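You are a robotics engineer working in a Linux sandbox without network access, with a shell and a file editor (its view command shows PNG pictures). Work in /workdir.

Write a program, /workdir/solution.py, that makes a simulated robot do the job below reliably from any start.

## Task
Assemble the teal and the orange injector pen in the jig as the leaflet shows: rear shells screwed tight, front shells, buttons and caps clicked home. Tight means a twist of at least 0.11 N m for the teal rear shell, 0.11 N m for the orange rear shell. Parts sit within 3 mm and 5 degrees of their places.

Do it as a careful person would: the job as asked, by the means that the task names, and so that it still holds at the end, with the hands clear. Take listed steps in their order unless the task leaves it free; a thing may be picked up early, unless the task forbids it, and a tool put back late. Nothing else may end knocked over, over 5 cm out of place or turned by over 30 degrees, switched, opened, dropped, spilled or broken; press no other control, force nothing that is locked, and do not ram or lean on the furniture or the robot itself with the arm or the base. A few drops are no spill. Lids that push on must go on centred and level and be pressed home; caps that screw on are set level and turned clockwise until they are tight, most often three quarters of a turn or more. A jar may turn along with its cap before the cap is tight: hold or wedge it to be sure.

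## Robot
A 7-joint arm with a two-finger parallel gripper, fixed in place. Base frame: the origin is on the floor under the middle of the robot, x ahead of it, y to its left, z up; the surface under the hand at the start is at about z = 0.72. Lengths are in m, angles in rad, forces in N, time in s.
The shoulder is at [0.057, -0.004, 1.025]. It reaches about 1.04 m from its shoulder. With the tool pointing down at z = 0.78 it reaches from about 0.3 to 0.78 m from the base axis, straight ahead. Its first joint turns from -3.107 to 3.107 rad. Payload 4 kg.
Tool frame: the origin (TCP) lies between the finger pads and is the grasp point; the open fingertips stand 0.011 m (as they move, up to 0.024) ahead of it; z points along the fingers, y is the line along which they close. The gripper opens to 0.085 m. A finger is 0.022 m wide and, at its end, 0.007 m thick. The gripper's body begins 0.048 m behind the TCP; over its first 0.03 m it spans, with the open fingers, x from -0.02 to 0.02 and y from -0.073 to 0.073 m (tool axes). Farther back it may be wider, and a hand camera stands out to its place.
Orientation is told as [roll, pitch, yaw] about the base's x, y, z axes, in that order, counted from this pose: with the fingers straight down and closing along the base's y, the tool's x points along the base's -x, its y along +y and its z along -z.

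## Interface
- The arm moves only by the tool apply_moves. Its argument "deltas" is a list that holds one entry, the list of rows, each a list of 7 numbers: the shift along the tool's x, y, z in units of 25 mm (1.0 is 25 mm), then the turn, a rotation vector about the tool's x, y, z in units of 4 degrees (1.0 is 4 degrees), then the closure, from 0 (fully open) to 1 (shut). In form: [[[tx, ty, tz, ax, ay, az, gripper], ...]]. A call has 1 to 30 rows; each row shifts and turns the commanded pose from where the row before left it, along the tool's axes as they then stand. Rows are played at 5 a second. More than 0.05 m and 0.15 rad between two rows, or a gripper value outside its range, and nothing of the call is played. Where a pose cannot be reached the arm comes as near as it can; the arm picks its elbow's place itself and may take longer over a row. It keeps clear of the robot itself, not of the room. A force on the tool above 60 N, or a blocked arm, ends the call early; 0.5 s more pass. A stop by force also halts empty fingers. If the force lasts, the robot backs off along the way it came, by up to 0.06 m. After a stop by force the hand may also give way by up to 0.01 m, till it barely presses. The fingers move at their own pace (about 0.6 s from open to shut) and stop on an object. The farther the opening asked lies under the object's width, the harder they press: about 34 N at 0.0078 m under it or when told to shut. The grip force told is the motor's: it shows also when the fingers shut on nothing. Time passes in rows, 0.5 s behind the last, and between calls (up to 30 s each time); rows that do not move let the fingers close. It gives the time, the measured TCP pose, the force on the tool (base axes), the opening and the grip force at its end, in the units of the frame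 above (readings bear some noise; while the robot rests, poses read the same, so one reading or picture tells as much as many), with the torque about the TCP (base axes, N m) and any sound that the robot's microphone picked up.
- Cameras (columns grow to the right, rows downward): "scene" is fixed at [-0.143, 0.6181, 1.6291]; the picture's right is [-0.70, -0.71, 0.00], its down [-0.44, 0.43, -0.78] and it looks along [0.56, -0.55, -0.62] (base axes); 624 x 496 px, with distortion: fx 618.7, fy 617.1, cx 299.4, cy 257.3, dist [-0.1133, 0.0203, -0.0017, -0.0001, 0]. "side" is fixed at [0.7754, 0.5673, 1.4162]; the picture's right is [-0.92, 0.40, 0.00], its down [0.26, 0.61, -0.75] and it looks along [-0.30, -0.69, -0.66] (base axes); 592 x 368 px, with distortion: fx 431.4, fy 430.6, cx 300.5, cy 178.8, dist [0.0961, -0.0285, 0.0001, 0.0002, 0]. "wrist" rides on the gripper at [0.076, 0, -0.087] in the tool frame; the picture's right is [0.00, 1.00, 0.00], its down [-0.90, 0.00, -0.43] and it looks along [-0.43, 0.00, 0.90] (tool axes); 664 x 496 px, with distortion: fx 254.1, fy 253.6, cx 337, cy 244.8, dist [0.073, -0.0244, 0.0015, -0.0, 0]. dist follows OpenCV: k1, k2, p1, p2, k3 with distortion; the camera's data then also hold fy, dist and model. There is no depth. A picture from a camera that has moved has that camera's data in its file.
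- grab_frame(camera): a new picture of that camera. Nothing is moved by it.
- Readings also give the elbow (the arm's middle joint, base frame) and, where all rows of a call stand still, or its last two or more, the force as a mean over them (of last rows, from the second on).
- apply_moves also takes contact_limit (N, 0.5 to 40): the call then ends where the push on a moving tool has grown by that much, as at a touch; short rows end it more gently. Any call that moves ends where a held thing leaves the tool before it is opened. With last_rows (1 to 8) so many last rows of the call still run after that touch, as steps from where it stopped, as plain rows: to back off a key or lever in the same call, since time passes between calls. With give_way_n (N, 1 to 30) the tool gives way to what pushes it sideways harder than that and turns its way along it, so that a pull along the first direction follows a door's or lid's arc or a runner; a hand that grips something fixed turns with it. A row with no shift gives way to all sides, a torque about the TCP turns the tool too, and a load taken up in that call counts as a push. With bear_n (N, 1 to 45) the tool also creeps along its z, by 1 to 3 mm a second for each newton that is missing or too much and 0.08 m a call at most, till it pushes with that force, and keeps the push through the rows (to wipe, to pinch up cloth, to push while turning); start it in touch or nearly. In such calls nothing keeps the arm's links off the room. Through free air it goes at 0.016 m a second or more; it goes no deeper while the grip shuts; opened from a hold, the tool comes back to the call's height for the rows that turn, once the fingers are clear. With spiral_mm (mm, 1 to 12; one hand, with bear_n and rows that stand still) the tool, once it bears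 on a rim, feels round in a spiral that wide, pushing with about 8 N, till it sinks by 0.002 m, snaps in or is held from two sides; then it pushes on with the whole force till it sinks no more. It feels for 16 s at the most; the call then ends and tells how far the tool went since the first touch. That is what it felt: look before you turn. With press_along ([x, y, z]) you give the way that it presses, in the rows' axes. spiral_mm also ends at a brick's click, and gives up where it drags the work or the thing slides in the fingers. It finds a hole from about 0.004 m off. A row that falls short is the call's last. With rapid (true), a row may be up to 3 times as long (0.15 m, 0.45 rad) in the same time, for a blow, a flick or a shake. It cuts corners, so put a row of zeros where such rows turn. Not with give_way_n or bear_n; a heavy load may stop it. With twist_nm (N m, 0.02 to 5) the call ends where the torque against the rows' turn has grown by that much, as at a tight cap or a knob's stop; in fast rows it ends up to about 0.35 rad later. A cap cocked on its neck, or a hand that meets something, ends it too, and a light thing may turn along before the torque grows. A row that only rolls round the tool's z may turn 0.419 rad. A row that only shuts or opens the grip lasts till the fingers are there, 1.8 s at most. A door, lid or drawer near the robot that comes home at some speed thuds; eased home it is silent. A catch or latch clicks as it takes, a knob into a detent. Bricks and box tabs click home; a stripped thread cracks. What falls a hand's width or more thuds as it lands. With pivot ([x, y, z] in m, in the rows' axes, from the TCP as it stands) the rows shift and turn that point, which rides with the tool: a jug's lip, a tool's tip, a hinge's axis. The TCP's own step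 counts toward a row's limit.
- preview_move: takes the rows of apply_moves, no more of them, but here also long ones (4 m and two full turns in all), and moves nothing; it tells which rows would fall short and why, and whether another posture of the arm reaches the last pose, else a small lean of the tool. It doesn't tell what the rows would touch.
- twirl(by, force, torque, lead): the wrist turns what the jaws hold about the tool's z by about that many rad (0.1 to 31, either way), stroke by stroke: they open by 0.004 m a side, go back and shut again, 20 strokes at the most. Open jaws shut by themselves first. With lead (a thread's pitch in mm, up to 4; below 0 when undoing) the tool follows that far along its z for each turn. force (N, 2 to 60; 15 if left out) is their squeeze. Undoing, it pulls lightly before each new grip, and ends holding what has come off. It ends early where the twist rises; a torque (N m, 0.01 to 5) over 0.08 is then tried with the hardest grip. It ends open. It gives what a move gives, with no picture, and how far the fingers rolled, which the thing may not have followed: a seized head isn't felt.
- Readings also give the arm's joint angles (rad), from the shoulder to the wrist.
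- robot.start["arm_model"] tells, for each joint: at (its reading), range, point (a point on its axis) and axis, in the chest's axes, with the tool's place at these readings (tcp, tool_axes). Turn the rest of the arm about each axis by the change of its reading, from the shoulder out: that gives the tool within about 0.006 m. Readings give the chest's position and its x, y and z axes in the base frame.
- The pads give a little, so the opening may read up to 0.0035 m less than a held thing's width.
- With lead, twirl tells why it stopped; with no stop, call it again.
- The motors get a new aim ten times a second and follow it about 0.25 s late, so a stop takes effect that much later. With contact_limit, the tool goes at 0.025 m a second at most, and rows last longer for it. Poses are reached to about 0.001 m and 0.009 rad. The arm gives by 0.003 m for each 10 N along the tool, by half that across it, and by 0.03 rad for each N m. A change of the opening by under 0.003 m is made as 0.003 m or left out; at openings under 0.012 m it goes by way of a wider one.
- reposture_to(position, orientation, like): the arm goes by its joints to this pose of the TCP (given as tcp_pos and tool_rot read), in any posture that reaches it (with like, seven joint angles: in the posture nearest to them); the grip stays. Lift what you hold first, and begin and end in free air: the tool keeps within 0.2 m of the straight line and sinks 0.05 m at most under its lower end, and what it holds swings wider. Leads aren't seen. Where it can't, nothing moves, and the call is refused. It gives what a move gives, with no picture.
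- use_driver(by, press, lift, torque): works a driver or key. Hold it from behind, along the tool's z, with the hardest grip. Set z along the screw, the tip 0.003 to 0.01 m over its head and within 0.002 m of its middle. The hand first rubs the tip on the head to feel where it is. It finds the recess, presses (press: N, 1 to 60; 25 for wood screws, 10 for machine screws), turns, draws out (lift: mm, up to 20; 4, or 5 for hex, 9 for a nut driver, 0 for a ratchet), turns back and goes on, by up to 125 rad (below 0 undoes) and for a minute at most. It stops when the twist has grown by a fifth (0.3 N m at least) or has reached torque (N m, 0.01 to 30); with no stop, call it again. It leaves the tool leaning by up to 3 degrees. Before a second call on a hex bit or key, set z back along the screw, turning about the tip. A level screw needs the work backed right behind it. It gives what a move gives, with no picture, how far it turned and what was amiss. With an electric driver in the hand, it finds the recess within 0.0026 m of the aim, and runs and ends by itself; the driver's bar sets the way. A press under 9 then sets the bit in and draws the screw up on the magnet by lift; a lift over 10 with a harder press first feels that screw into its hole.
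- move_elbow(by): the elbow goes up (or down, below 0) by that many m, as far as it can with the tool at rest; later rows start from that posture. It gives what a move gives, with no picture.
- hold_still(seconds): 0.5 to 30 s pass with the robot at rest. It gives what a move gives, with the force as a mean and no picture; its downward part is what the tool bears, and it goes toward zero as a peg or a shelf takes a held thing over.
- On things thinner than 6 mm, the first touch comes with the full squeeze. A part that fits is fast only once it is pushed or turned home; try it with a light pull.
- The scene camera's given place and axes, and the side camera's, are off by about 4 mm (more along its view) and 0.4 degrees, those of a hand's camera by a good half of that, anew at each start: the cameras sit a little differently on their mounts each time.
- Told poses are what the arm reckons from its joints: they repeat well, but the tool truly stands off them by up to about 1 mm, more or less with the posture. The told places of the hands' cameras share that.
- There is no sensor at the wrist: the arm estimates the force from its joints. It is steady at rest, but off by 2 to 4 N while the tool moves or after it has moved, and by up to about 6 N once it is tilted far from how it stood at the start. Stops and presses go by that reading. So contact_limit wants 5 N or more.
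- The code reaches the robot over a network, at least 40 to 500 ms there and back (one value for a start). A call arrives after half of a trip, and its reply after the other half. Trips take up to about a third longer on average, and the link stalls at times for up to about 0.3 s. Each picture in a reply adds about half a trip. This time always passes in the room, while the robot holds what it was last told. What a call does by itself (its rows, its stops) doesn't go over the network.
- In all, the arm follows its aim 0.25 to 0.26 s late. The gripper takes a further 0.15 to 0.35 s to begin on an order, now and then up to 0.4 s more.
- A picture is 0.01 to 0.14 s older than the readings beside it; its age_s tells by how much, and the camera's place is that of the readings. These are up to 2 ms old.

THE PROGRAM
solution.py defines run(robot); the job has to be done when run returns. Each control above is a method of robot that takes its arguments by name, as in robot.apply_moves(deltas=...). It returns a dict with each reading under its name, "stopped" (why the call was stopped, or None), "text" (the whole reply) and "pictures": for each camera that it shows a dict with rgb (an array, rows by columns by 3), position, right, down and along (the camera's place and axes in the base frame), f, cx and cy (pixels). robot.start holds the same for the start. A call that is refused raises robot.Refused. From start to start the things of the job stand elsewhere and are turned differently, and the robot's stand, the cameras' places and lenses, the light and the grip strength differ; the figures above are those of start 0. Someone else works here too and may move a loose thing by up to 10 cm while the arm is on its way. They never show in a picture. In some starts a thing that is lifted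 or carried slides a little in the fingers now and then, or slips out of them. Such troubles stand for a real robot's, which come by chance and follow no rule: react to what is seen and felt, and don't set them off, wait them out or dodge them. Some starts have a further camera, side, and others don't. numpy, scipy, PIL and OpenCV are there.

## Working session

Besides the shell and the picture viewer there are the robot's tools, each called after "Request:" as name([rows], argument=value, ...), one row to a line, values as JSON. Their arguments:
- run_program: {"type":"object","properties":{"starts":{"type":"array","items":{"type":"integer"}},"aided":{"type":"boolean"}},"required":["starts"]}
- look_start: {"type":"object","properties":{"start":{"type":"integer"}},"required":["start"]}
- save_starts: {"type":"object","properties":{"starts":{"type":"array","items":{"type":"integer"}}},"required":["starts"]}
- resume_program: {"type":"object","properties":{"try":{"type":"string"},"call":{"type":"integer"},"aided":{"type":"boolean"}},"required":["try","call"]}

Start 0 reads:
time: 0.0
tcp_pos: [0.4177, -0.3432, 0.9741]
tool_rot: [0.002, 0.0, 0.0]
contact_force: [0.0, 0.0, 0.0]
moment: [0.0, 0.0, 0.0]
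width: 0.0851
finger_force: 0.1
joint angles: [-0.707, 0.499, 0.098, 1.433, -0.051, 1.213, -2.332]
elbow: [0.2101, -0.135, 1.3939]
chest position: [-0.0, 0.0001, 1.0248]
chest axes: [[1.0, 0.0004, 0.0], [-0.0004, 1.0, 0.0], [0.0, 0.0, 1.0]]
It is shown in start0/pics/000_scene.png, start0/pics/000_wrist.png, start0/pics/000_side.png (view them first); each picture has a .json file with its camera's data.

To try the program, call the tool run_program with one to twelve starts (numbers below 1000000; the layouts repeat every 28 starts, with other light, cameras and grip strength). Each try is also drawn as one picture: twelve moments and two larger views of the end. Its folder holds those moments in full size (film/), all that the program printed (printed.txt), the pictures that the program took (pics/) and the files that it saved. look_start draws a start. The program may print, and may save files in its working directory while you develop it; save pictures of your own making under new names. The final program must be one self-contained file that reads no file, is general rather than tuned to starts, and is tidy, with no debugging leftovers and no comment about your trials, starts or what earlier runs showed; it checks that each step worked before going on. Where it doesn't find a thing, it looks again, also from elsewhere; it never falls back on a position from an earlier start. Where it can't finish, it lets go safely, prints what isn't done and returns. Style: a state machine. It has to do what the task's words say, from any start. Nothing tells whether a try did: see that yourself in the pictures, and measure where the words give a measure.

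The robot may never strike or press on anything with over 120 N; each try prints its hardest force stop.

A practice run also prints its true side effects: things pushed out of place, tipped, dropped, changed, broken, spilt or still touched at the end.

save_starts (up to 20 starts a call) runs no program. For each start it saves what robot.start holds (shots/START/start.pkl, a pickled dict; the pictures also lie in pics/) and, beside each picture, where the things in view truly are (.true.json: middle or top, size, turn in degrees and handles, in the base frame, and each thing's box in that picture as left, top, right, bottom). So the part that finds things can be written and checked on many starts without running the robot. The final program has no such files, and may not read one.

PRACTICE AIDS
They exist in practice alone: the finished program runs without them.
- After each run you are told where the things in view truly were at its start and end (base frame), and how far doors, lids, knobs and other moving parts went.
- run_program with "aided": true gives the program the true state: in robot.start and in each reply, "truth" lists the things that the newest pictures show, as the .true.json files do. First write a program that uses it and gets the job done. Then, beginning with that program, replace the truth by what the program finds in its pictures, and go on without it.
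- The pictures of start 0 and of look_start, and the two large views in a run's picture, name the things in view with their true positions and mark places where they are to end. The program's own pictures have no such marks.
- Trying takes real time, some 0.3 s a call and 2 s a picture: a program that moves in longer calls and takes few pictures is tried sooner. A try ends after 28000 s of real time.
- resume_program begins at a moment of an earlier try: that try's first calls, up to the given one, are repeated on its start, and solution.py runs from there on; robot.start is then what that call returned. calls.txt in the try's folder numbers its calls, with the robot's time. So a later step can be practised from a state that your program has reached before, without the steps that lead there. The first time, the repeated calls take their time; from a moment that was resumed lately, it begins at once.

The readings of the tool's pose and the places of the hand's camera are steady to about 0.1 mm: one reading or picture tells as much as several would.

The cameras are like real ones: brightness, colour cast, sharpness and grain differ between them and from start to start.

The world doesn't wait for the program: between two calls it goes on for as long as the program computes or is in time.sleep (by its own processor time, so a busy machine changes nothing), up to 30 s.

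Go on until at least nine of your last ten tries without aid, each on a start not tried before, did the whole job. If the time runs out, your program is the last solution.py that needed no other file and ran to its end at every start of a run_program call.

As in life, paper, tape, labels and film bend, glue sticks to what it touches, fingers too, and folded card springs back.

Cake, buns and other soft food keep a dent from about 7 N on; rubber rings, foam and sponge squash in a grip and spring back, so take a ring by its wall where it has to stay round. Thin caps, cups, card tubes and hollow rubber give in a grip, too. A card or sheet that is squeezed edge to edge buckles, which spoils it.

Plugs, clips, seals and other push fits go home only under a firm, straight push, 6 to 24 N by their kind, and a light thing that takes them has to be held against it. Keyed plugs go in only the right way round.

```bash
cd /workdir; ls -laR . | head -50; nproc; python3 -V; python3 -c "import cv2, scipy, numpy; print(cv2.__version__, scipy.__version__, numpy.__version__)"; pip list 2>/dev/null
```

```text
.:
total 16
drwxr-xr-x  4 agent agent 4096 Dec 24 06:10 .
drwxr-xr-x 22 root  root  4096 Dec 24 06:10 ..
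drwxr-xr-x  2 agent agent 4096 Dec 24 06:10 pics
drwxr-xr-x  3 agent agent 4096 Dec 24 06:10 start0

./pics:
total 8
drwxr-xr-x 2 agent agent 4096 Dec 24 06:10 .
drwxr-xr-x 4 agent agent 4096 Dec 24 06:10 ..

./start0:
total 12
drwxr-xr-x 3 agent agent 4096 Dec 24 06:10 .
drwxr-xr-x 4 agent agent 4096 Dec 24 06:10 ..
drwxr-xr-x 2 agent agent 4096 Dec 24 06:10 pics

./start0/pics:
total 1224
drwxr-xr-x 2 agent agent   4096 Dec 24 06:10 .
drwxr-xr-x 3 agent agent   4096 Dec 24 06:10 ..
-rw-r--r-- 1 agent agent    279 Jan  1  1970 000_scene.json
-rw-r--r-- 1 agent agent 423942 Jan  1  1970 000_scene.png
-rw-r--r-- 1 agent agent    273 Jan  1  1970 000_side.json
-rw-r--r-- 1 agent agent 359605 Jan  1  1970 000_side.png
-rw-r--r-- 1 agent agent    272 Jan  1  1970 000_wrist.json
-rw-r--r-- 1 agent agent 442420 Jan  1  1970 000_wrist.png
2
Python 3.13.15
4.12.0 1.16.1 2.3.5
```

View /workdir/start0/pics/000_scene.png

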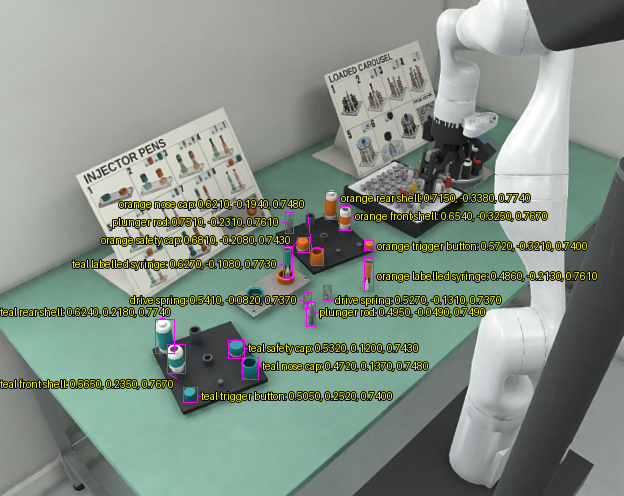

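View /workdir/start0/pics/000_wrist.png

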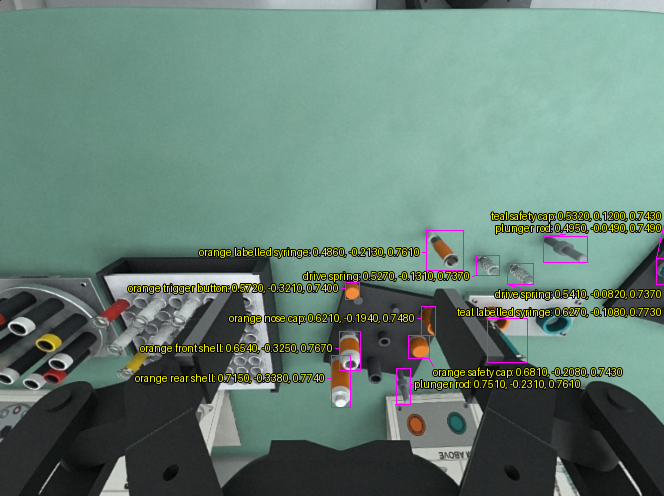

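View /workdir/start0/pics/000_side.png

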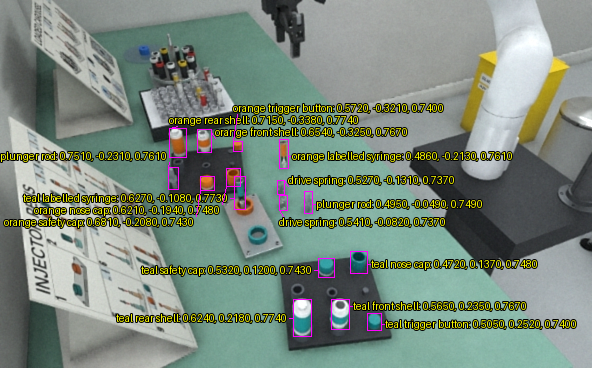

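Request:
save_starts(starts=[0,1,2,3,4,5,6,7,8,9,10,11,12,13,14,15,16,17,18,19])

```text
shots/0: start.pkl, pics/000_scene.true.json, pics/000_wrist.true.json, pics/000_side.true.json
shots/1: start.pkl, pics/000_scene.true.json, pics/000_wrist.true.json, pics/000_side.true.json
shots/2: start.pkl, pics/000_scene.true.json, pics/000_wrist.true.json, pics/000_side.true.json
shots/3: start.pkl, pics/000_scene.true.json, pics/000_wrist.true.json, pics/000_side.true.json
shots/4: start.pkl, pics/000_scene.true.json, pics/000_wrist.true.json, pics/000_side.true.json
shots/5: start.pkl, pics/000_scene.true.json, pics/000_wrist.true.json, pics/000_side.true.json
shots/6: start.pkl, pics/000_scene.true.json, pics/000_wrist.true.json, pics/000_side.true.json
shots/7: start.pkl, pics/000_scene.true.json, pics/000_wrist.true.json, pics/000_side.true.json
shots/8: start.pkl, pics/000_scene.true.json, pics/000_wrist.true.json, pics/000_side.true.json
shots/9: start.pkl, pics/000_scene.true.json, pics/000_wrist.true.json, pics/000_side.true.json
shots/10: start.pkl, pics/000_scene.true.json, pics/000_wrist.true.json, pics/000_side.true.json
shots/11: start.pkl, pics/000_scene.true.json, pics/000_wrist.true.json, pics/000_side.true.json
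shots/12: start.pkl, pics/000_scene.true.json, pics/000_wrist.true.json, pics/000_side.true.json
shots/13: start.pkl, pics/000_scene.true.json, pics/000_wrist.true.json, pics/000_side.true.json
shots/14: start.pkl, pics/000_scene.true.json, pics/000_wrist.true.json, pics/000_side.true.json
shots/15: start.pkl, pics/000_scene.true.json, pics/000_wrist.true.json, pics/000_side.true.json
shots/16: start.pkl, pics/000_scene.true.json, pics/000_wrist.true.json, pics/000_side.true.json
shots/17: start.pkl, pics/000_scene.true.json, pics/000_wrist.true.json, pics/000_side.true.json
shots/18: start.pkl, pics/000_scene.true.json, pics/000_wrist.true.json, pics/000_side.true.json
shots/19: start.pkl, pics/000_scene.true.json, pics/000_wrist.true.json, pics/000_side.true.json
```

Request:
save_starts(starts=[20,21,22,23,24,25,26,27])

```text
shots/20: start.pkl, pics/000_scene.true.json, pics/000_wrist.true.json, pics/000_side.true.json
shots/21: start.pkl, pics/000_scene.true.json, pics/000_wrist.true.json, pics/000_side.true.json
shots/22: start.pkl, pics/000_scene.true.json, pics/000_wrist.true.json, pics/000_side.true.json
shots/23: start.pkl, pics/000_scene.true.json, pics/000_wrist.true.json, pics/000_side.true.json
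shots/24: start.pkl, pics/000_scene.true.json, pics/000_wrist.true.json, pics/000_side.true.json
shots/25: start.pkl, pics/000_scene.true.json, pics/000_wrist.true.json, pics/000_side.true.json
shots/26: start.pkl, pics/000_scene.true.json, pics/000_wrist.true.json, pics/000_side.true.json
shots/27: start.pkl, pics/000_scene.true.json, pics/000_wrist.true.json, pics/000_side.true.json
```

```bash
cd /workdir; cat start0/pics/*.json; ls -R shots | head -40
```

```text
{"position": [-0.143, 0.6181, 1.6291], "right": [-0.6999, -0.7143, 0.0], "down": [-0.4432, 0.4343, -0.7842], "along": [0.5601, -0.5489, -0.6205], "f": 618.7, "cx": 299.4, "cy": 257.3, "fy": 617.1, "dist": [-0.1133, 0.0203, -0.0017, -0.0001, 0], "model": "radial", "age_s": 0.079}{"position": [0.7754, 0.5673, 1.4162], "right": [-0.917, 0.399, 0.0], "down": [0.2634, 0.6052, -0.7512], "along": [-0.2997, -0.6888, -0.6601], "f": 431.4, "cx": 300.5, "cy": 178.8, "fy": 430.6, "dist": [0.0961, -0.0285, 0.0001, 0.0002, 0], "model": "radial", "age_s": 0.08}{"position": [0.3419, -0.3434, 1.0612], "right": [0.0021, 1.0, 0.0003], "down": [0.9024, -0.0019, 0.4309], "along": [0.4309, -0.0006, -0.9024], "f": 254.1, "cx": 337.0, "cy": 244.8, "fy": 253.6, "dist": [0.073, -0.0244, 0.0015, -0.0, 0], "model": "radial", "age_s": 0.087}shots:
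0
1
10
11
12
13
14
15
16
17
18
19
2
20
21
22
23
24
25
26
27
3
4
5
6
7
8
9

shots/0:
pics
start.pkl

shots/0/pics:
000_scene.json
000_scene.png
000_scene.true.json
000_side.json
000_side.png
```

```bash
cd /workdir; cat shots/0/pics/000_scene.true.json; echo; python3 -c "
import pickle
d=pickle.load(open('shots/0/start.pkl','rb'))
for k,v in d.items():
    if k=='pictures':
        for c,p in v.items(): print(c,{a:(b if a!='rgb' else b.shape) for a,b in p.items()})
    else: print(k,v)
"
```

```text
{"time_s": 0.0, "things": [{"name": "teal nose cap", "centre": [0.472, 0.137, 0.748], "size": [0.029, 0.029, 0.032], "yaw": -106.0, "tilt": 0, "foot_top_z": [0.732, 0.764], "box": [242, 357, 258, 379]}, {"name": "teal labelled syringe", "centre": [0.627, -0.108, 0.773], "size": [0.021, 0.021, 0.082], "yaw": -160.0, "tilt": 0, "foot_top_z": [0.732, 0.814], "box": [283, 246, 292, 278]}, {"name": "plunger rod", "centre": [0.495, -0.049, 0.749], "size": [0.018, 0.018, 0.058], "yaw": -59.0, "tilt": 0, "foot_top_z": [0.72, 0.778], "box": [306, 302, 315, 326]}, {"name": "drive spring", "centre": [0.527, -0.131, 0.737], "size": [0.016, 0.015, 0.034], "yaw": -76.0, "tilt": 0, "foot_top_z": [0.72, 0.754], "box": [323, 285, 331, 300]}, {"name": "orange nose cap", "centre": [0.621, -0.194, 0.748], "size": [0.029, 0.029, 0.032], "yaw": -103.0, "tilt": 0, "foot_top_z": [0.732, 0.764], "box": [311, 248, 323, 265]}, {"name": "orange labelled syringe", "centre": [0.486, -0.213, 0.761], "size": [0.021, 0.021, 0.082], "yaw": -34.0, "tilt": 0, "foot_top_z": [0.72, 0.802], "box": [364, 258, 373, 291]}, {"name": "plunger rod", "centre": [0.751, -0.231, 0.761], "size": [0.018, 0.018, 0.058], "yaw": 43.0, "tilt": 0, "foot_top_z": [0.732, 0.79], "box": [285, 212, 293, 233]}, {"name": "drive spring",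 "centre": [0.541, -0.082, 0.737], "size": [0.016, 0.015, 0.034], "yaw": 66.0, "tilt": 0, "foot_top_z": [0.72, 0.754], "box": [303, 292, 311, 308]}, {"name": "teal front shell", "centre": [0.565, 0.235, 0.767], "size": [0.029, 0.029, 0.07], "yaw": -106.0, "tilt": 0, "foot_top_z": [0.732, 0.802], "box": [167, 344, 185, 373]}, {"name": "teal rear shell", "centre": [0.624, 0.218, 0.774], "size": [0.029, 0.029, 0.084], "yaw": -106.0, "tilt": 0, "foot_top_z": [0.732, 0.816], "box": [155, 319, 174, 353]}, {"name": "teal trigger button", "centre": [0.505, 0.252, 0.74], "size": [0.021, 0.021, 0.016], "yaw": -106.0, "tilt": 0, "foot_top_z": [0.732, 0.748], "box": [183, 387, 197, 402]}, {"name": "teal safety cap", "centre": [0.532, 0.12, 0.743], "size": [0.029, 0.029, 0.022], "yaw": -106.0, "tilt": 0, "foot_top_z": [0.732, 0.754], "box": [228, 340, 244, 358]}, {"name": "orange front shell", "centre": [0.654, -0.325, 0.767], "size": [0.029, 0.029, 0.07], "yaw": -103.0, "tilt": 0, "foot_top_z": [0.732, 0.802], "box": [339, 206, 351, 230]}, {"name": "orange rear shell", "centre": [0.715, -0.338, 0.774], "size": [0.029, 0.029, 0.084], "yaw": -103.0, "tilt": 0, "foot_top_z": [0.732, 0.816], "box": [325, 191, 337, 219]}, {"name": "orange trigger button", "centre": [0.572, -0.321, 0.74], "size": [0.021, 0.021, 0.016], "yaw": -136.0, "tilt": 0, "foot_top_z": [0.732, 0.748], "box": [364, 240, 373, 250]}, {"name": "orange safety cap", "centre": [0.681, -0.208, 0.743], "size": [0.029, 0.029, 0.022], "yaw": -103.0, "tilt": 0, "foot_top_z": [0.732, 0.754], "box": [297, 237, 309, 252]}]}
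stopped None
text time: 0.0
tcp_pos: [0.4177, -0.3432, 0.9741]
tool_rot: [0.002, 0.0, 0.0]
contact_force: [0.0, 0.0, 0.0]
moment: [0.0, 0.0, 0.0]
width: 0.0851
finger_force: 0.1
joint angles: [-0.707, 0.499, 0.098, 1.433, -0.051, 1.213, -2.332]
elbow: [0.2101, -0.135, 1.3939]
chest position: [-0.0, 0.0001, 1.0248]
chest axes: [[1.0, 0.0004, 0.0], [-0.0004, 1.0, 0.0], [0.0, 0.0, 1.0]]
time 0.0
tcp_pos [0.4177, -0.3432, 0.9741]
tool_rot [0.002, 0.0, 0.0]
contact_force [0.0, 0.0, 0.0]
moment [0.0, 0.0, 0.0]
width 0.0851
finger_force 0.1
joint angles [-0.707, 0.499, 0.098, 1.433, -0.051, 1.213, -2.332]
elbow [0.2101, -0.135, 1.3939]
chest position [-0.0, 0.0001, 1.0248]
chest axes [[1.0, 0.0004, 0.0], [-0.0004, 1.0, 0.0], [0.0, 0.0, 1.0]]
scene {'position': array([-0.143 ,  0.6181,  1.6291]), 'right': array([-0.6999, -0.7143,  0.    ]), 'down': array([-0.4432,  0.4343, -0.7842]), 'along': array([ 0.5601, -0.5489, -0.6205]), 'f': 618.7, 'cx': 299.4, 'cy': 257.3, 'fy': 617.1, 'dist': array([-1.133e-01,  2.030e-02, -1.700e-03, -1.000e-04,  0.000e+00]), 'model': 'radial', 'age_s': 0.079, 'rgb': (496, 624, 3)}
wrist {'position': array([ 0.3419, -0.3434,  1.0612]), 'right': array([2.1e-03, 1.0e+00, 3.0e-04]), 'down': array([ 0.9024, -0.0019,  0.4309]), 'along': array([ 4.309e-01, -6.000e-04, -9.024e-01]), 'f': 254.1, 'cx': 337.0, 'cy': 244.8, 'fy': 253.6, 'dist': array([ 0.073 , -0.0244,  0.0015, -0.    ,  0.    ]), 'model': 'radial', 'age_s': 0.087, 'rgb': (496, 664, 3)}
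side {'position': array([0.7754, 0.5673, 1.4162]), 'right': array([-0.917,  0.399,  0.   ]), 'down': array([ 0.2634,  0.6052, -0.7512]), 'along': array([-0.2997, -0.6888, -0.6601]), 'f': 431.4, 'cx': 300.5, 'cy': 178.8, 'fy': 430.6, 'dist': array([ 0.0961, -0.0285,  0.0001,  0.0002,  0.    ]), 'model': 'radial', 'age_s': 0.08, 'rgb': (368, 592, 3)}
arm_model {'at': [-0.70721, 0.49882, 0.09774, 1.43292, -0.05079, 1.213, -2.33089], 'range': [[-3.05433, 3.05433], [-2.19911, 2.19911], [-3.05433, 3.05433], [0.03491, 2.53073], [-3.05433, 3.05433], [-2.04204, 2.04204], [-3.05433, 3.05433]], 'point': [[0.06, 0.0, -0.1284], [0.0565, -0.0041, 0.0], [0.1289, -0.0743, 0.1847], [0.2099, -0.1353, 0.3692], [0.349, -0.2722, 0.2957], [0.4174, -0.344, 0.2586], [0.4176, -0.3437, 0.0911]], 'axis': [[0.0, 0.0, 1.0], [0.6497, 0.7602, 0.0], [-0.3637, 0.3108, -0.8781], [0.7117, 0.7009, -0.0467], [-0.6453, 0.6786, 0.3509], [0.7249, 0.6889, 0.0008], [-0.0001, -0.001, 1.0]], 'slides': [False, False, False, False, False, False, False], 'tcp': [0.4176, -0.3435, -0.0509], 'tool_axes': [[-1.0, 0.0002, -0.0001], [0.0002, 1.0, 0.001], [0.0001, 0.001, -1.0]]}
```

```bash
cd /workdir; mkdir -p v; python3 -c "
import cv2
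im=cv2.imread('shots/0/pics/000_scene.png')
cv2.imwrite('v/a.png',cv2.resize(im[90:430,60:400],None,fx=4,fy=4,interpolation=cv2.INTER_CUBIC))
"
```

```text
(no output)
```

View /workdir/v/a.png

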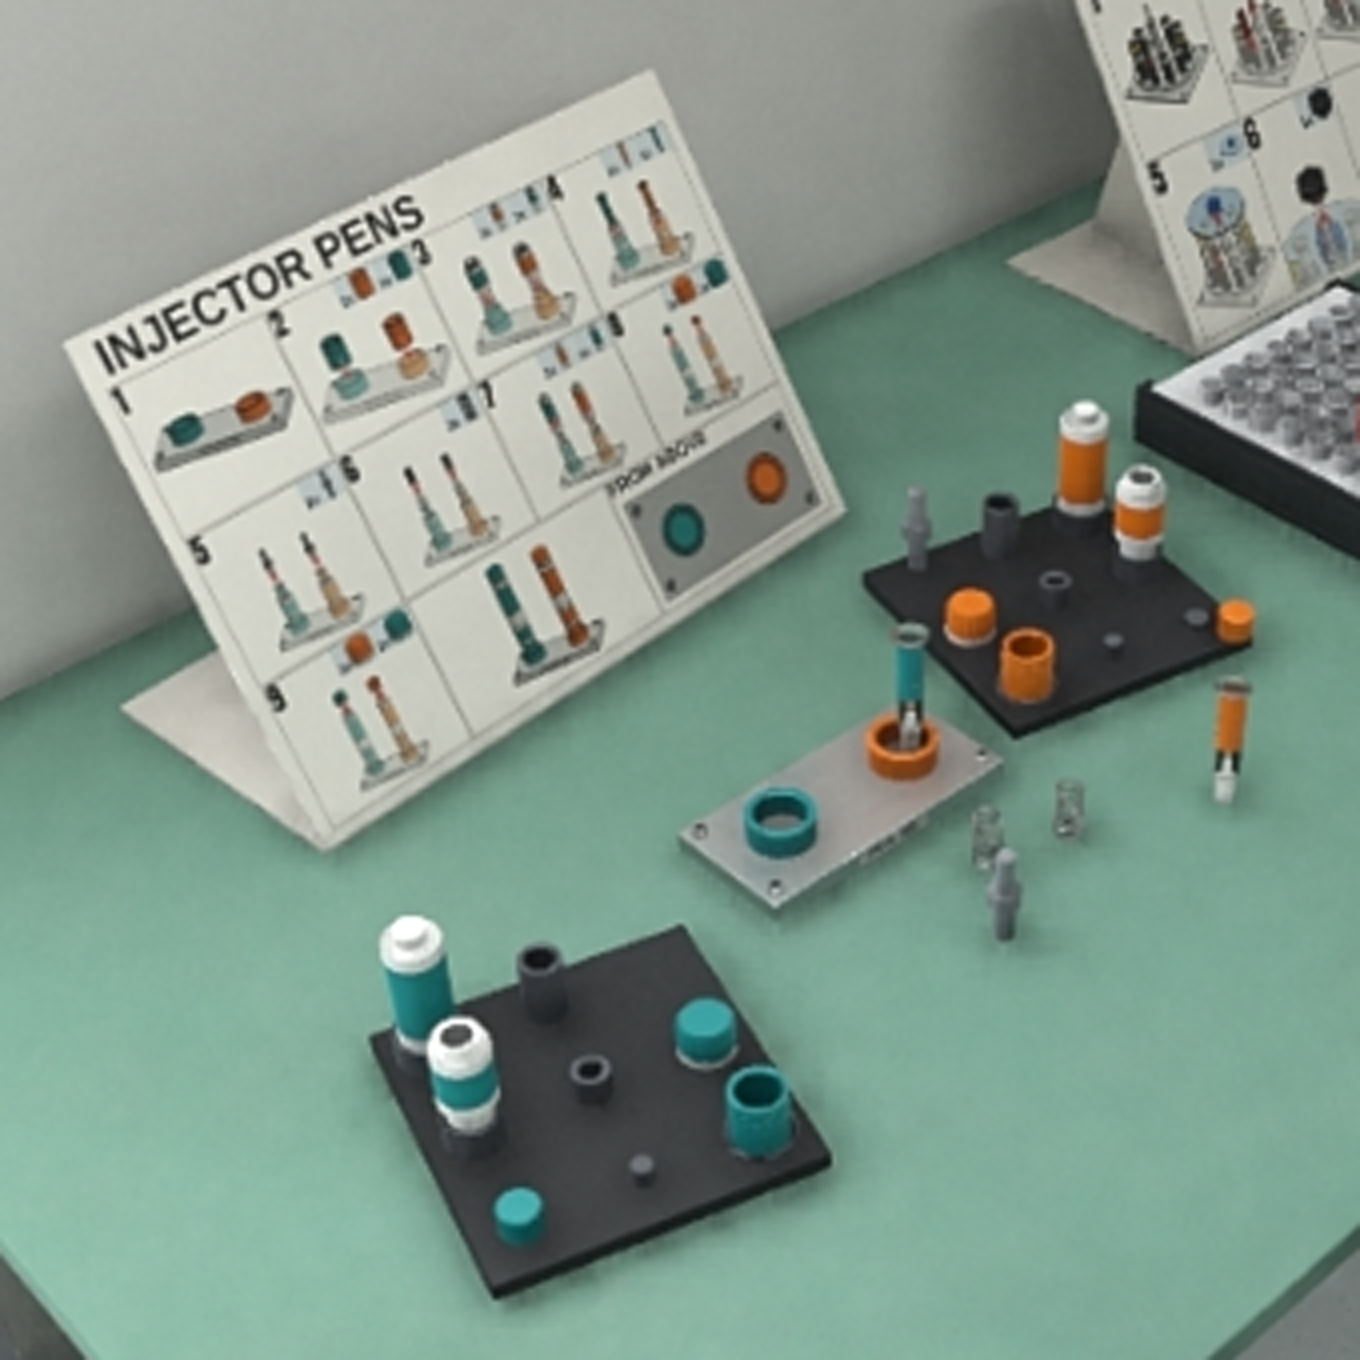

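```bash
cd /workdir; python3 -c "
import cv2, numpy as np
for k in range(0,28,4):
    ims=[]
    for s in range(k,k+4):
        im=cv2.imread(f'shots/{s}/pics/000_scene.png')
        print(s,im.shape)
        c=np.zeros((520,700,3),np.uint8); h,w=im.shape[:2]; c[:min(h,520),:min(w,700)]=im[:520,:700]
        cv2.putText(c,str(s),(5,25),0,1,(0,0,255),2)
        ims.append(c)
    cv2.imwrite(f'v/m{k}.png',np.vstack([np.hstack(ims[:2]),np.hstack(ims[2:])]))
"
python3 -c "
import json,pickle
for s in range(28):
    th={}
    for c in ['scene','side','wrist']:
        try: t=json.load(open(f'shots/{s}/pics/000_{c}.true.json'))
        except: continue
        for x in t['things']: th[(x['name'],tuple(x['centre']))]=x
    d=pickle.load(open(f'shots/{s}/start.pkl','rb'))
    print('---',s,d['tcp_pos'],d['tool_rot'],list(d['pictures']),d['chest position'],len(th))
    print('; '.join(f\"{''.join(w[0] for w in k[0].split())} {k[1][0]:.3f},{k[1][1]:.3f} z{x['foot_top_z'][0]} t{x['tilt']}\".replace(' t0','') for k,x in sorted(th.items())))
"
```

```text
0 (496, 624, 3)
1 (496, 624, 3)
2 (496, 624, 3)
3 (496, 624, 3)
4 (496, 624, 3)
5 (496, 624, 3)
6 (496, 624, 3)
7 (496, 624, 3)
8 (496, 624, 3)
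9 (496, 624, 3)
10 (496, 624, 3)
11 (496, 624, 3)
12 (496, 624, 3)
13 (496, 624, 3)
14 (496, 624, 3)
15 (496, 624, 3)
16 (496, 624, 3)
17 (496, 624, 3)
18 (496, 624, 3)
19 (496, 624, 3)
20 (496, 624, 3)
21 (496, 624, 3)
22 (496, 624, 3)
23 (496, 624, 3)
24 (496, 624, 3)
25 (496, 624, 3)
26 (496, 624, 3)
27 (496, 624, 3)
--- 0 [0.4177, -0.3432, 0.9741] [0.002, 0.0, 0.0] ['scene', 'wrist', 'side'] [-0.0, 0.0001, 1.0248] 16
ds 0.527,-0.131 z0.72; ds 0.541,-0.082 z0.72; ofs 0.654,-0.325 z0.732; ols 0.486,-0.213 z0.72; onc 0.621,-0.194 z0.732; ors 0.715,-0.338 z0.732; osc 0.681,-0.208 z0.732; otb 0.572,-0.321 z0.732; pr 0.495,-0.049 z0.72; pr 0.751,-0.231 z0.732; tfs 0.565,0.235 z0.732; tls 0.627,-0.108 z0.732; tnc 0.472,0.137 z0.732; trs 0.624,0.218 z0.732; tsc 0.532,0.120 z0.732; ttb 0.505,0.252 z0.732
--- 1 [0.4581, 0.039, 1.0504] [0.0, 0.0, 0.002] ['scene', 'wrist', 'side'] [0.0, -0.0, 1.0248] 16
ds 0.488,-0.307 z0.72; ds 0.760,0.284 z0.72; ofs 0.618,-0.317 z0.732; ols 0.597,-0.104 z0.732; onc 0.591,-0.184 z0.732; ors 0.677,-0.334 z0.732; osc 0.650,-0.201 z0.732; otb 0.558,-0.300 z0.732; pr 0.647,-0.035 z0.732; pr 0.746,0.136 z0.72; tfs 0.562,0.185 z0.732; tls 0.494,0.261 z0.72; tnc 0.526,0.055 z0.732; trs 0.623,0.198 z0.732; tsc 0.587,0.068 z0.732; ttb 0.501,0.172 z0.732
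--- 2 [0.4604, 0.2892, 1.0468] [0.0, -0.002, 0.002] ['scene', 'wrist', 'side'] [0.0001, 0.0, 1.0248] 16
ds 0.548,0.080 z0.72; ds 0.614,0.216 z0.732; ofs 0.611,-0.253 z0.732; ols 0.528,0.020 z0.72; onc 0.556,-0.129 z0.732; ors 0.673,-0.256 z0.732; osc 0.618,-0.133 z0.732; otb 0.549,-0.249 z0.732; pr 0.579,0.407 z0.72; pr 0.796,-0.145 z0.72; tfs 0.566,0.300 z0.732; tls 0.724,0.140 z0.72; tnc 0.506,0.180 z0.732; trs 0.628,0.301 z0.732; tsc 0.568,0.180 z0.732; ttb 0.504,0.300 z0.732
--- 3 [0.4848, -0.0689, 1.0207] [0.0, 0.0, 0.002] ['scene', 'wrist', 'side'] [-0.0001, -0.0001, 1.0248] 16
ds 0.568,0.365 z0.72; ds 0.670,0.087 z0.732; ofs 0.704,-0.223 z0.732; ols 0.799,-0.119 z0.732; onc 0.652,-0.098 z0.732; ors 0.765,-0.228 z0.732; osc 0.714,-0.103 z0.732; otb 0.642,-0.218 z0.732; pr 0.578,0.058 z0.72; pr 0.707,-0.283 z0.72; tfs 0.727,0.319 z0.732; tls 0.580,0.105 z0.72; tnc 0.648,0.210 z0.732; trs 0.788,0.310 z0.732; tsc 0.709,0.200 z0.732; ttb 0.665,0.328 z0.732
--- 4 [0.4353, 0.173, 1.0323] [0.0, 0.0, 0.0] ['scene', 'wrist', 'side'] [-0.0, -0.0001, 1.0249] 16
ds 0.556,-0.021 z0.72; ds 0.772,0.199 z0.72; ofs 0.529,-0.274 z0.732; ols 0.575,0.072 z0.72; onc 0.526,-0.139 z0.732; ors 0.585,-0.301 z0.732; osc 0.582,-0.166 z0.732; otb 0.474,-0.247 z0.732; pr 0.472,-0.205 z0.732; pr 0.605,0.009 z0.732; tfs 0.623,0.294 z0.732; tls 0.489,0.317 z0.72; tnc 0.556,0.177 z0.732; trs 0.685,0.291 z0.732; tsc 0.618,0.174 z0.732; ttb 0.553,0.313 z0.732
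--- 5 [0.3807, 0.273, 0.9744] [0.002, 0.0, 0.0] ['scene', 'wrist', 'side'] [0.0, -0.0, 1.0248] 16
ds 0.550,-0.260 z0.72; ds 0.804,0.356 z0.72; ofs 0.743,-0.221 z0.732; ols 0.757,-0.110 z0.732; onc 0.638,-0.137 z0.732; ors 0.800,-0.196 z0.732; osc 0.694,-0.112 z0.732; otb 0.687,-0.246 z0.732; pr 0.599,0.040 z0.72; pr 0.759,0.003 z0.72; tfs 0.598,0.334 z0.732; tls 0.602,0.182 z0.732; tnc 0.496,0.246 z0.732; trs 0.655,0.311 z0.732; tsc 0.553,0.223 z0.732; ttb 0.551,0.372 z0.732
--- 6 [0.4256, -0.3469, 0.9688] [0.0, 0.0, 0.0] ['scene', 'wrist', 'side'] [0.0001, -0.0001, 1.0248] 16
ds 0.675,-0.009 z0.72; ds 0.738,0.061 z0.72; ofs 0.621,-0.289 z0.732; ols 0.565,-0.021 z0.72; onc 0.543,-0.178 z0.732; ors 0.682,-0.281 z0.732; osc 0.605,-0.170 z0.732; otb 0.541,-0.285 z0.732; pr 0.741,0.265 z0.72; pr 0.742,-0.224 z0.718 t90; tfs 0.635,0.270 z0.732; tls 0.518,0.312 z0.72; tnc 0.573,0.150 z0.732; trs 0.697,0.270 z0.732; tsc 0.635,0.150 z0.732; ttb 0.573,0.270 z0.732
--- 7 [0.3415, 0.3083, 1.0098] [0.0, 0.0, 0.002] ['scene', 'wrist', 'side'] [0.0002, 0.0001, 1.0248] 16
ds 0.648,-0.065 z0.72; ds 0.680,0.152 z0.732; ofs 0.689,-0.296 z0.732; ols 0.728,0.003 z0.732; onc 0.624,-0.178 z0.732; ors 0.751,-0.294 z0.732; osc 0.686,-0.176 z0.732; otb 0.627,-0.298 z0.732; pr 0.604,-0.053 z0.72; pr 0.778,-0.042 z0.72; tfs 0.639,0.253 z0.732; tls 0.636,0.037 z0.72; tnc 0.539,0.163 z0.732; trs 0.697,0.231 z0.732; tsc 0.597,0.141 z0.732; ttb 0.575,0.294 z0.732
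--- 8 [0.2947, 0.353, 1.0162] [0.0, 0.0, 0.0] ['scene', 'wrist', 'side'] [0.0001, 0.0001, 1.0246] 16
ds 0.631,-0.228 z0.72; ds 0.767,0.171 z0.72; ofs 0.680,-0.169 z0.732; ols 0.771,0.113 z0.72; onc 0.620,-0.048 z0.732; ors 0.742,-0.170 z0.732; osc 0.682,-0.049 z0.732; otb 0.618,-0.168 z0.732; pr 0.693,-0.232 z0.72; pr 0.723,0.126 z0.72; tfs 0.570,0.386 z0.732; tls 0.547,0.150 z0.72; tnc 0.491,0.277 z0.732; trs 0.631,0.377 z0.732; tsc 0.552,0.268 z0.732; ttb 0.496,0.410 z0.732
--- 9 [0.4386, -0.3016, 0.9741] [0.0, 0.0, 0.002] ['scene', 'wrist', 'side'] [0.0001, -0.0001, 1.0247] 16
ds 0.763,0.124 z0.72; ds 0.791,0.366 z0.72; ofs 0.613,-0.204 z0.732; ols 0.647,-0.013 z0.72; onc 0.566,-0.078 z0.732; ors 0.674,-0.212 z0.732; osc 0.628,-0.085 z0.732; otb 0.551,-0.197 z0.732; pr 0.537,0.111 z0.72; pr 0.777,0.050 z0.72; tfs 0.552,0.395 z0.732; tls 0.714,0.120 z0.72; tnc 0.487,0.277 z0.732; trs 0.614,0.393 z0.732; tsc 0.549,0.275 z0.732; ttb 0.490,0.397 z0.732
--- 10 [0.4361, 0.279, 0.9755] [0.0, 0.0, 0.002] ['scene', 'wrist', 'side'] [-0.0001, -0.0001, 1.0248] 16
ds 0.577,0.080 z0.72; ds 0.774,0.099 z0.72; ofs 0.674,-0.209 z0.732; ols 0.736,0.121 z0.72; onc 0.633,-0.080 z0.732; ors 0.735,-0.219 z0.732; osc 0.694,-0.090 z0.732; otb 0.601,-0.211 z0.732; pr 0.680,-0.287 z0.72; pr 0.715,0.395 z0.72; tfs 0.579,0.280 z0.732; tls 0.740,-0.012 z0.72; tnc 0.545,0.149 z0.732; trs 0.640,0.293 z0.732; tsc 0.605,0.163 z0.732; ttb 0.519,0.266 z0.732
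--- 11 [0.4092, -0.2706, 1.0712] [0.0, 0.0, 0.0] ['scene', 'wrist', 'side'] [-0.0001, -0.0001, 1.0248] 16
ds 0.626,-0.360 z0.72; ds 0.823,0.149 z0.72; ofs 0.707,-0.262 z0.732; ols 0.550,-0.228 z0.72; onc 0.614,-0.165 z0.732; ors 0.767,-0.245 z0.732; osc 0.673,-0.147 z0.732; otb 0.629,-0.266 z0.732; pr 0.680,0.047 z0.732; pr 0.721,-0.042 z0.72; tfs 0.560,0.254 z0.732; tls 0.678,-0.044 z0.732; tnc 0.572,0.120 z0.732; trs 0.613,0.287 z0.732; tsc 0.625,0.153 z0.732; ttb 0.509,0.203 z0.732
--- 12 [0.4314, -0.1578, 1.0543] [0.002, 0.002, 0.0] ['scene', 'wrist', 'side'] [-0.0002, 0.0002, 1.0248] 16
ds 0.560,0.009 z0.72; ds 0.636,-0.364 z0.732; ofs 0.650,-0.453 z0.732; ols 0.574,-0.256 z0.72; onc 0.630,-0.319 z0.732; ors 0.709,-0.473 z0.732; osc 0.689,-0.339 z0.732; otb 0.583,-0.411 z0.732; pr 0.580,-0.152 z0.72; pr 0.619,-0.147 z0.72; tfs 0.747,0.134 z0.732; tls 0.555,0.088 z0.72; tnc 0.683,0.015 z0.732; trs 0.809,0.133 z0.732; tsc 0.745,0.014 z0.732; ttb 0.685,0.135 z0.732
--- 13 [0.5226, -0.0381, 0.9835] [0.0, 0.0, 0.002] ['scene', 'wrist', 'side'] [-0.0, -0.0, 1.0248] 16
ds 0.500,-0.065 z0.72; ds 0.746,0.248 z0.72; ofs 0.561,-0.254 z0.732; ols 0.652,-0.356 z0.72; onc 0.531,-0.122 z0.732; ors 0.621,-0.269 z0.732; osc 0.591,-0.138 z0.732; otb 0.501,-0.238 z0.732; pr 0.559,0.240 z0.732; pr 0.624,0.015 z0.732; tfs 0.615,0.282 z0.732; tls 0.763,0.126 z0.72; tnc 0.542,0.169 z0.732; trs 0.677,0.277 z0.732; tsc 0.604,0.163 z0.732; ttb 0.553,0.288 z0.732
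--- 14 [0.4798, -0.2552, 0.9962] [0.0, -0.002, 0.002] ['scene', 'wrist', 'side'] [-0.0001, 0.0, 1.0249] 16
ds 0.463,-0.061 z0.72; ds 0.721,0.156 z0.72; ofs 0.511,-0.471 z0.732; ols 0.491,-0.382 z0.732; onc 0.484,-0.338 z0.732; ors 0.570,-0.488 z0.732; osc 0.543,-0.355 z0.732; otb 0.451,-0.454 z0.732; pr 0.632,0.091 z0.732; pr 0.727,-0.324 z0.72; tfs 0.574,0.166 z0.732; tls 0.665,-0.203 z0.72; tnc 0.472,0.078 z0.732; trs 0.632,0.143 z0.732; tsc 0.530,0.055 z0.732; ttb 0.517,0.189 z0.732
--- 15 [0.4561, -0.0597, 1.0384] [0.0, 0.0, -0.002] ['scene', 'wrist', 'side'] [0.0001, -0.0, 1.0249] 16
ds 0.645,-0.005 z0.72; ds 0.734,0.262 z0.72; ofs 0.601,-0.322 z0.732; ols 0.462,-0.311 z0.72; onc 0.549,-0.197 z0.732; ors 0.662,-0.327 z0.732; osc 0.611,-0.202 z0.732; otb 0.532,-0.298 z0.732; pr 0.436,-0.033 z0.72; pr 0.502,-0.150 z0.716 t90; tfs 0.531,0.256 z0.732; tls 0.468,0.075 z0.72; tnc 0.469,0.136 z0.732; trs 0.593,0.257 z0.732; tsc 0.531,0.136 z0.732; ttb 0.454,0.266 z0.732
--- 16 [0.5408, -0.0608, 1.009] [0.0, -0.004, 0.0] ['scene', 'wrist', 'side'] [-0.0001, -0.0002, 1.0248] 16
ds 0.413,-0.336 z0.718 t90; ds 0.718,-0.058 z0.72; ofs 0.533,-0.345 z0.732; ols 0.714,-0.413 z0.72; onc 0.443,-0.244 z0.732; ors 0.593,-0.330 z0.732; osc 0.503,-0.229 z0.732; otb 0.473,-0.360 z0.732; pr 0.618,0.114 z0.732; pr 0.650,-0.107 z0.732; tfs 0.654,0.230 z0.732; tls 0.529,-0.012 z0.72; tnc 0.531,0.173 z0.732; trs 0.703,0.192 z0.732; tsc 0.580,0.135 z0.732; ttb 0.626,0.273 z0.732
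--- 17 [0.3267, 0.2829, 1.0004] [0.0, -0.002, 0.0] ['scene', 'wrist', 'side'] [0.0001, 0.0, 1.0251] 16
ds 0.543,-0.102 z0.72; ds 0.603,0.259 z0.732; ofs 0.579,-0.308 z0.732; ols 0.629,0.041 z0.72; onc 0.473,-0.224 z0.732; ors 0.635,-0.282 z0.732; osc 0.529,-0.198 z0.732; otb 0.540,-0.337 z0.732; pr 0.592,-0.128 z0.72; pr 0.707,0.321 z0.72; tfs 0.560,0.297 z0.732; tls 0.715,0.186 z0.72; tnc 0.496,0.178 z0.732; trs 0.622,0.295 z0.732; tsc 0.558,0.177 z0.732; ttb 0.498,0.298 z0.732
--- 18 [0.465, -0.2816, 1.0158] [0.0, 0.0, 0.002] ['scene', 'wrist', 'side'] [-0.0, 0.0, 1.0249] 16
ds 0.463,0.121 z0.72; ds 0.656,0.103 z0.72; ofs 0.600,-0.267 z0.732; ols 0.542,-0.064 z0.72; onc 0.566,-0.136 z0.732; ors 0.660,-0.280 z0.732; osc 0.627,-0.150 z0.732; otb 0.540,-0.253 z0.732; pr 0.456,-0.003 z0.72; pr 0.604,0.009 z0.732; tfs 0.566,0.326 z0.732; tls 0.642,0.143 z0.72; tnc 0.501,0.208 z0.732; trs 0.628,0.325 z0.732; tsc 0.563,0.206 z0.732; ttb 0.504,0.328 z0.732
--- 19 [0.5233, -0.0787, 1.0092] [0.0, 0.0, 0.0] ['scene', 'wrist', 'side'] [0.0, -0.0001, 1.0249] 16
ds 0.496,0.213 z0.72; ds 0.650,0.077 z0.732; ofs 0.663,-0.234 z0.732; ols 0.679,0.027 z0.72; onc 0.598,-0.115 z0.732; ors 0.725,-0.233 z0.732; osc 0.643,-0.095 z0.732; otb 0.601,-0.235 z0.732; pr 0.519,0.041 z0.72; pr 0.791,0.326 z0.72; tfs 0.648,0.336 z0.732; tls 0.771,0.264 z0.72; tnc 0.582,0.218 z0.732; trs 0.710,0.333 z0.732; tsc 0.644,0.216 z0.732; ttb 0.586,0.338 z0.732
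--- 20 [0.301, 0.4416, 0.972] [0.002, 0.0, 0.0] ['scene', 'wrist', 'side'] [-0.0, -0.0001, 1.0249] 16
ds 0.650,0.208 z0.732; ds 0.716,0.185 z0.72; ofs 0.662,-0.137 z0.732; ols 0.515,0.199 z0.72; onc 0.542,-0.075 z0.732; ors 0.699,-0.112 z0.733; osc 0.592,-0.039 z0.732; otb 0.611,-0.173 z0.732; pr 0.626,0.131 z0.732; pr 0.685,0.005 z0.72; tfs 0.604,0.464 z0.732; tls 0.783,0.423 z0.72; tnc 0.544,0.343 z0.732; trs 0.666,0.465 z0.732; tsc 0.606,0.344 z0.732; ttb 0.558,0.454 z0.732
--- 21 [0.4906, 0.0972, 1.0745] [-0.003, -0.005, 0.001] ['scene', 'wrist', 'side'] [-0.0002, -0.0, 1.0247] 16
ds 0.528,0.195 z0.72; ds 0.637,-0.156 z0.72; ofs 0.733,-0.358 z0.732; ols 0.668,-0.317 z0.732; onc 0.679,-0.234 z0.732; ors 0.794,-0.362 z0.732; osc 0.741,-0.238 z0.732; otb 0.671,-0.354 z0.732; pr 0.556,-0.380 z0.72; pr 0.558,0.027 z0.72; tfs 0.721,0.244 z0.732; tls 0.608,0.028 z0.72; tnc 0.621,0.153 z0.732; trs 0.779,0.222 z0.732; tsc 0.679,0.131 z0.732; ttb 0.663,0.265 z0.732
--- 22 [0.4815, 0.061, 1.0195] [0.002, -0.004, 0.0] ['scene', 'wrist', 'side'] [0.0001, 0.0, 1.0248] 16
ds 0.483,-0.203 z0.72; ds 0.507,0.303 z0.72; ofs 0.623,-0.177 z0.732; ols 0.504,-0.135 z0.72; onc 0.567,-0.054 z0.732; ors 0.685,-0.180 z0.732; osc 0.629,-0.057 z0.732; otb 0.579,-0.169 z0.732; pr 0.660,0.416 z0.72; pr 0.758,-0.187 z0.72; tfs 0.691,0.348 z0.732; tls 0.506,0.202 z0.72; tnc 0.606,0.243 z0.732; trs 0.752,0.335 z0.732; tsc 0.666,0.230 z0.732; ttb 0.630,0.361 z0.732
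--- 23 [0.524, -0.1436, 1.0262] [0.0, 0.0, 0.002] ['scene', 'wrist', 'side'] [-0.0001, -0.0, 1.0248] 16
ds 0.724,-0.130 z0.732; ds 0.731,-0.062 z0.732; ofs 0.634,-0.359 z0.732; ols 0.830,-0.036 z0.72; onc 0.623,-0.224 z0.732; ors 0.691,-0.382 z0.732; osc 0.680,-0.248 z0.732; otb 0.577,-0.335 z0.732; pr 0.573,0.116 z0.72; pr 0.656,0.023 z0.72; tfs 0.712,0.232 z0.732; tls 0.850,0.283 z0.72; tnc 0.649,0.113 z0.732; trs 0.774,0.232 z0.732; tsc 0.711,0.112 z0.732; ttb 0.650,0.233 z0.732
--- 24 [0.4578, -0.0479, 1.0398] [-0.002, 0.0, 0.0] ['scene', 'wrist', 'side'] [0.0, -0.0001, 1.0247] 16
ds 0.586,0.395 z0.72; ds 0.784,0.179 z0.72; ofs 0.689,-0.212 z0.732; ols 0.728,0.108 z0.732; onc 0.598,-0.112 z0.732; ors 0.749,-0.196 z0.732; osc 0.658,-0.096 z0.732; otb 0.608,-0.222 z0.732; pr 0.583,0.220 z0.72; pr 0.647,0.072 z0.72; tfs 0.730,0.395 z0.732; tls 0.858,0.258 z0.72; tnc 0.650,0.286 z0.732; trs 0.791,0.386 z0.732; tsc 0.711,0.277 z0.732; ttb 0.668,0.405 z0.732
--- 25 [0.4521, 0.0827, 1.0466] [0.002, 0.0, 0.002] ['scene', 'wrist', 'side'] [-0.0002, -0.0, 1.025] 16
ds 0.526,0.299 z0.72; ds 0.597,-0.217 z0.732; ofs 0.600,-0.256 z0.732; ols 0.767,-0.056 z0.72; onc 0.542,-0.134 z0.732; ors 0.662,-0.258 z0.732; osc 0.604,-0.136 z0.732; otb 0.538,-0.254 z0.732; pr 0.703,-0.013 z0.72; pr 0.771,0.222 z0.72; tfs 0.644,0.319 z0.732; tls 0.507,0.044 z0.72; tnc 0.612,0.188 z0.732; trs 0.704,0.334 z0.732; tsc 0.672,0.203 z0.732; ttb 0.583,0.305 z0.732
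--- 26 [0.3034, 0.3459, 1.0285] [0.0, 0.0, 0.001] ['scene', 'wrist', 'side'] [0.0, 0.0001, 1.0248] 16
ds 0.570,0.080 z0.732; ds 0.598,0.200 z0.718 t90; ofs 0.542,-0.204 z0.732; ols 0.684,-0.260 z0.72; onc 0.456,-0.099 z0.732; ors 0.602,-0.191 z0.732; osc 0.517,-0.086 z0.732; otb 0.482,-0.199 z0.732; pr 0.447,0.046 z0.72; pr 0.514,0.174 z0.72; tfs 0.531,0.389 z0.732; tls 0.651,0.152 z0.72; tnc 0.491,0.260 z0.732; trs 0.592,0.400 z0.732; tsc 0.552,0.271 z0.732; ttb 0.470,0.378 z0.732
--- 27 [0.3365, 0.3131, 1.0514] [0.0, 0.0, 0.002] ['scene', 'wrist', 'side'] [0.0, -0.0001, 1.0251] 16
ds 0.506,-0.083 z0.732; ds 0.643,0.193 z0.72; ofs 0.536,-0.127 z0.732; ols 0.467,-0.086 z0.732; onc 0.469,-0.010 z0.732; ors 0.598,-0.125 z0.732; osc 0.531,-0.008 z0.732; otb 0.474,-0.130 z0.732; pr 0.474,0.384 z0.72; pr 0.565,0.049 z0.72; tfs 0.620,0.405 z0.732; tls 0.426,0.153 z0.72; tnc 0.550,0.290 z0.732; trs 0.682,0.401 z0.732; tsc 0.611,0.286 z0.732; ttb 0.558,0.410 z0.732
```

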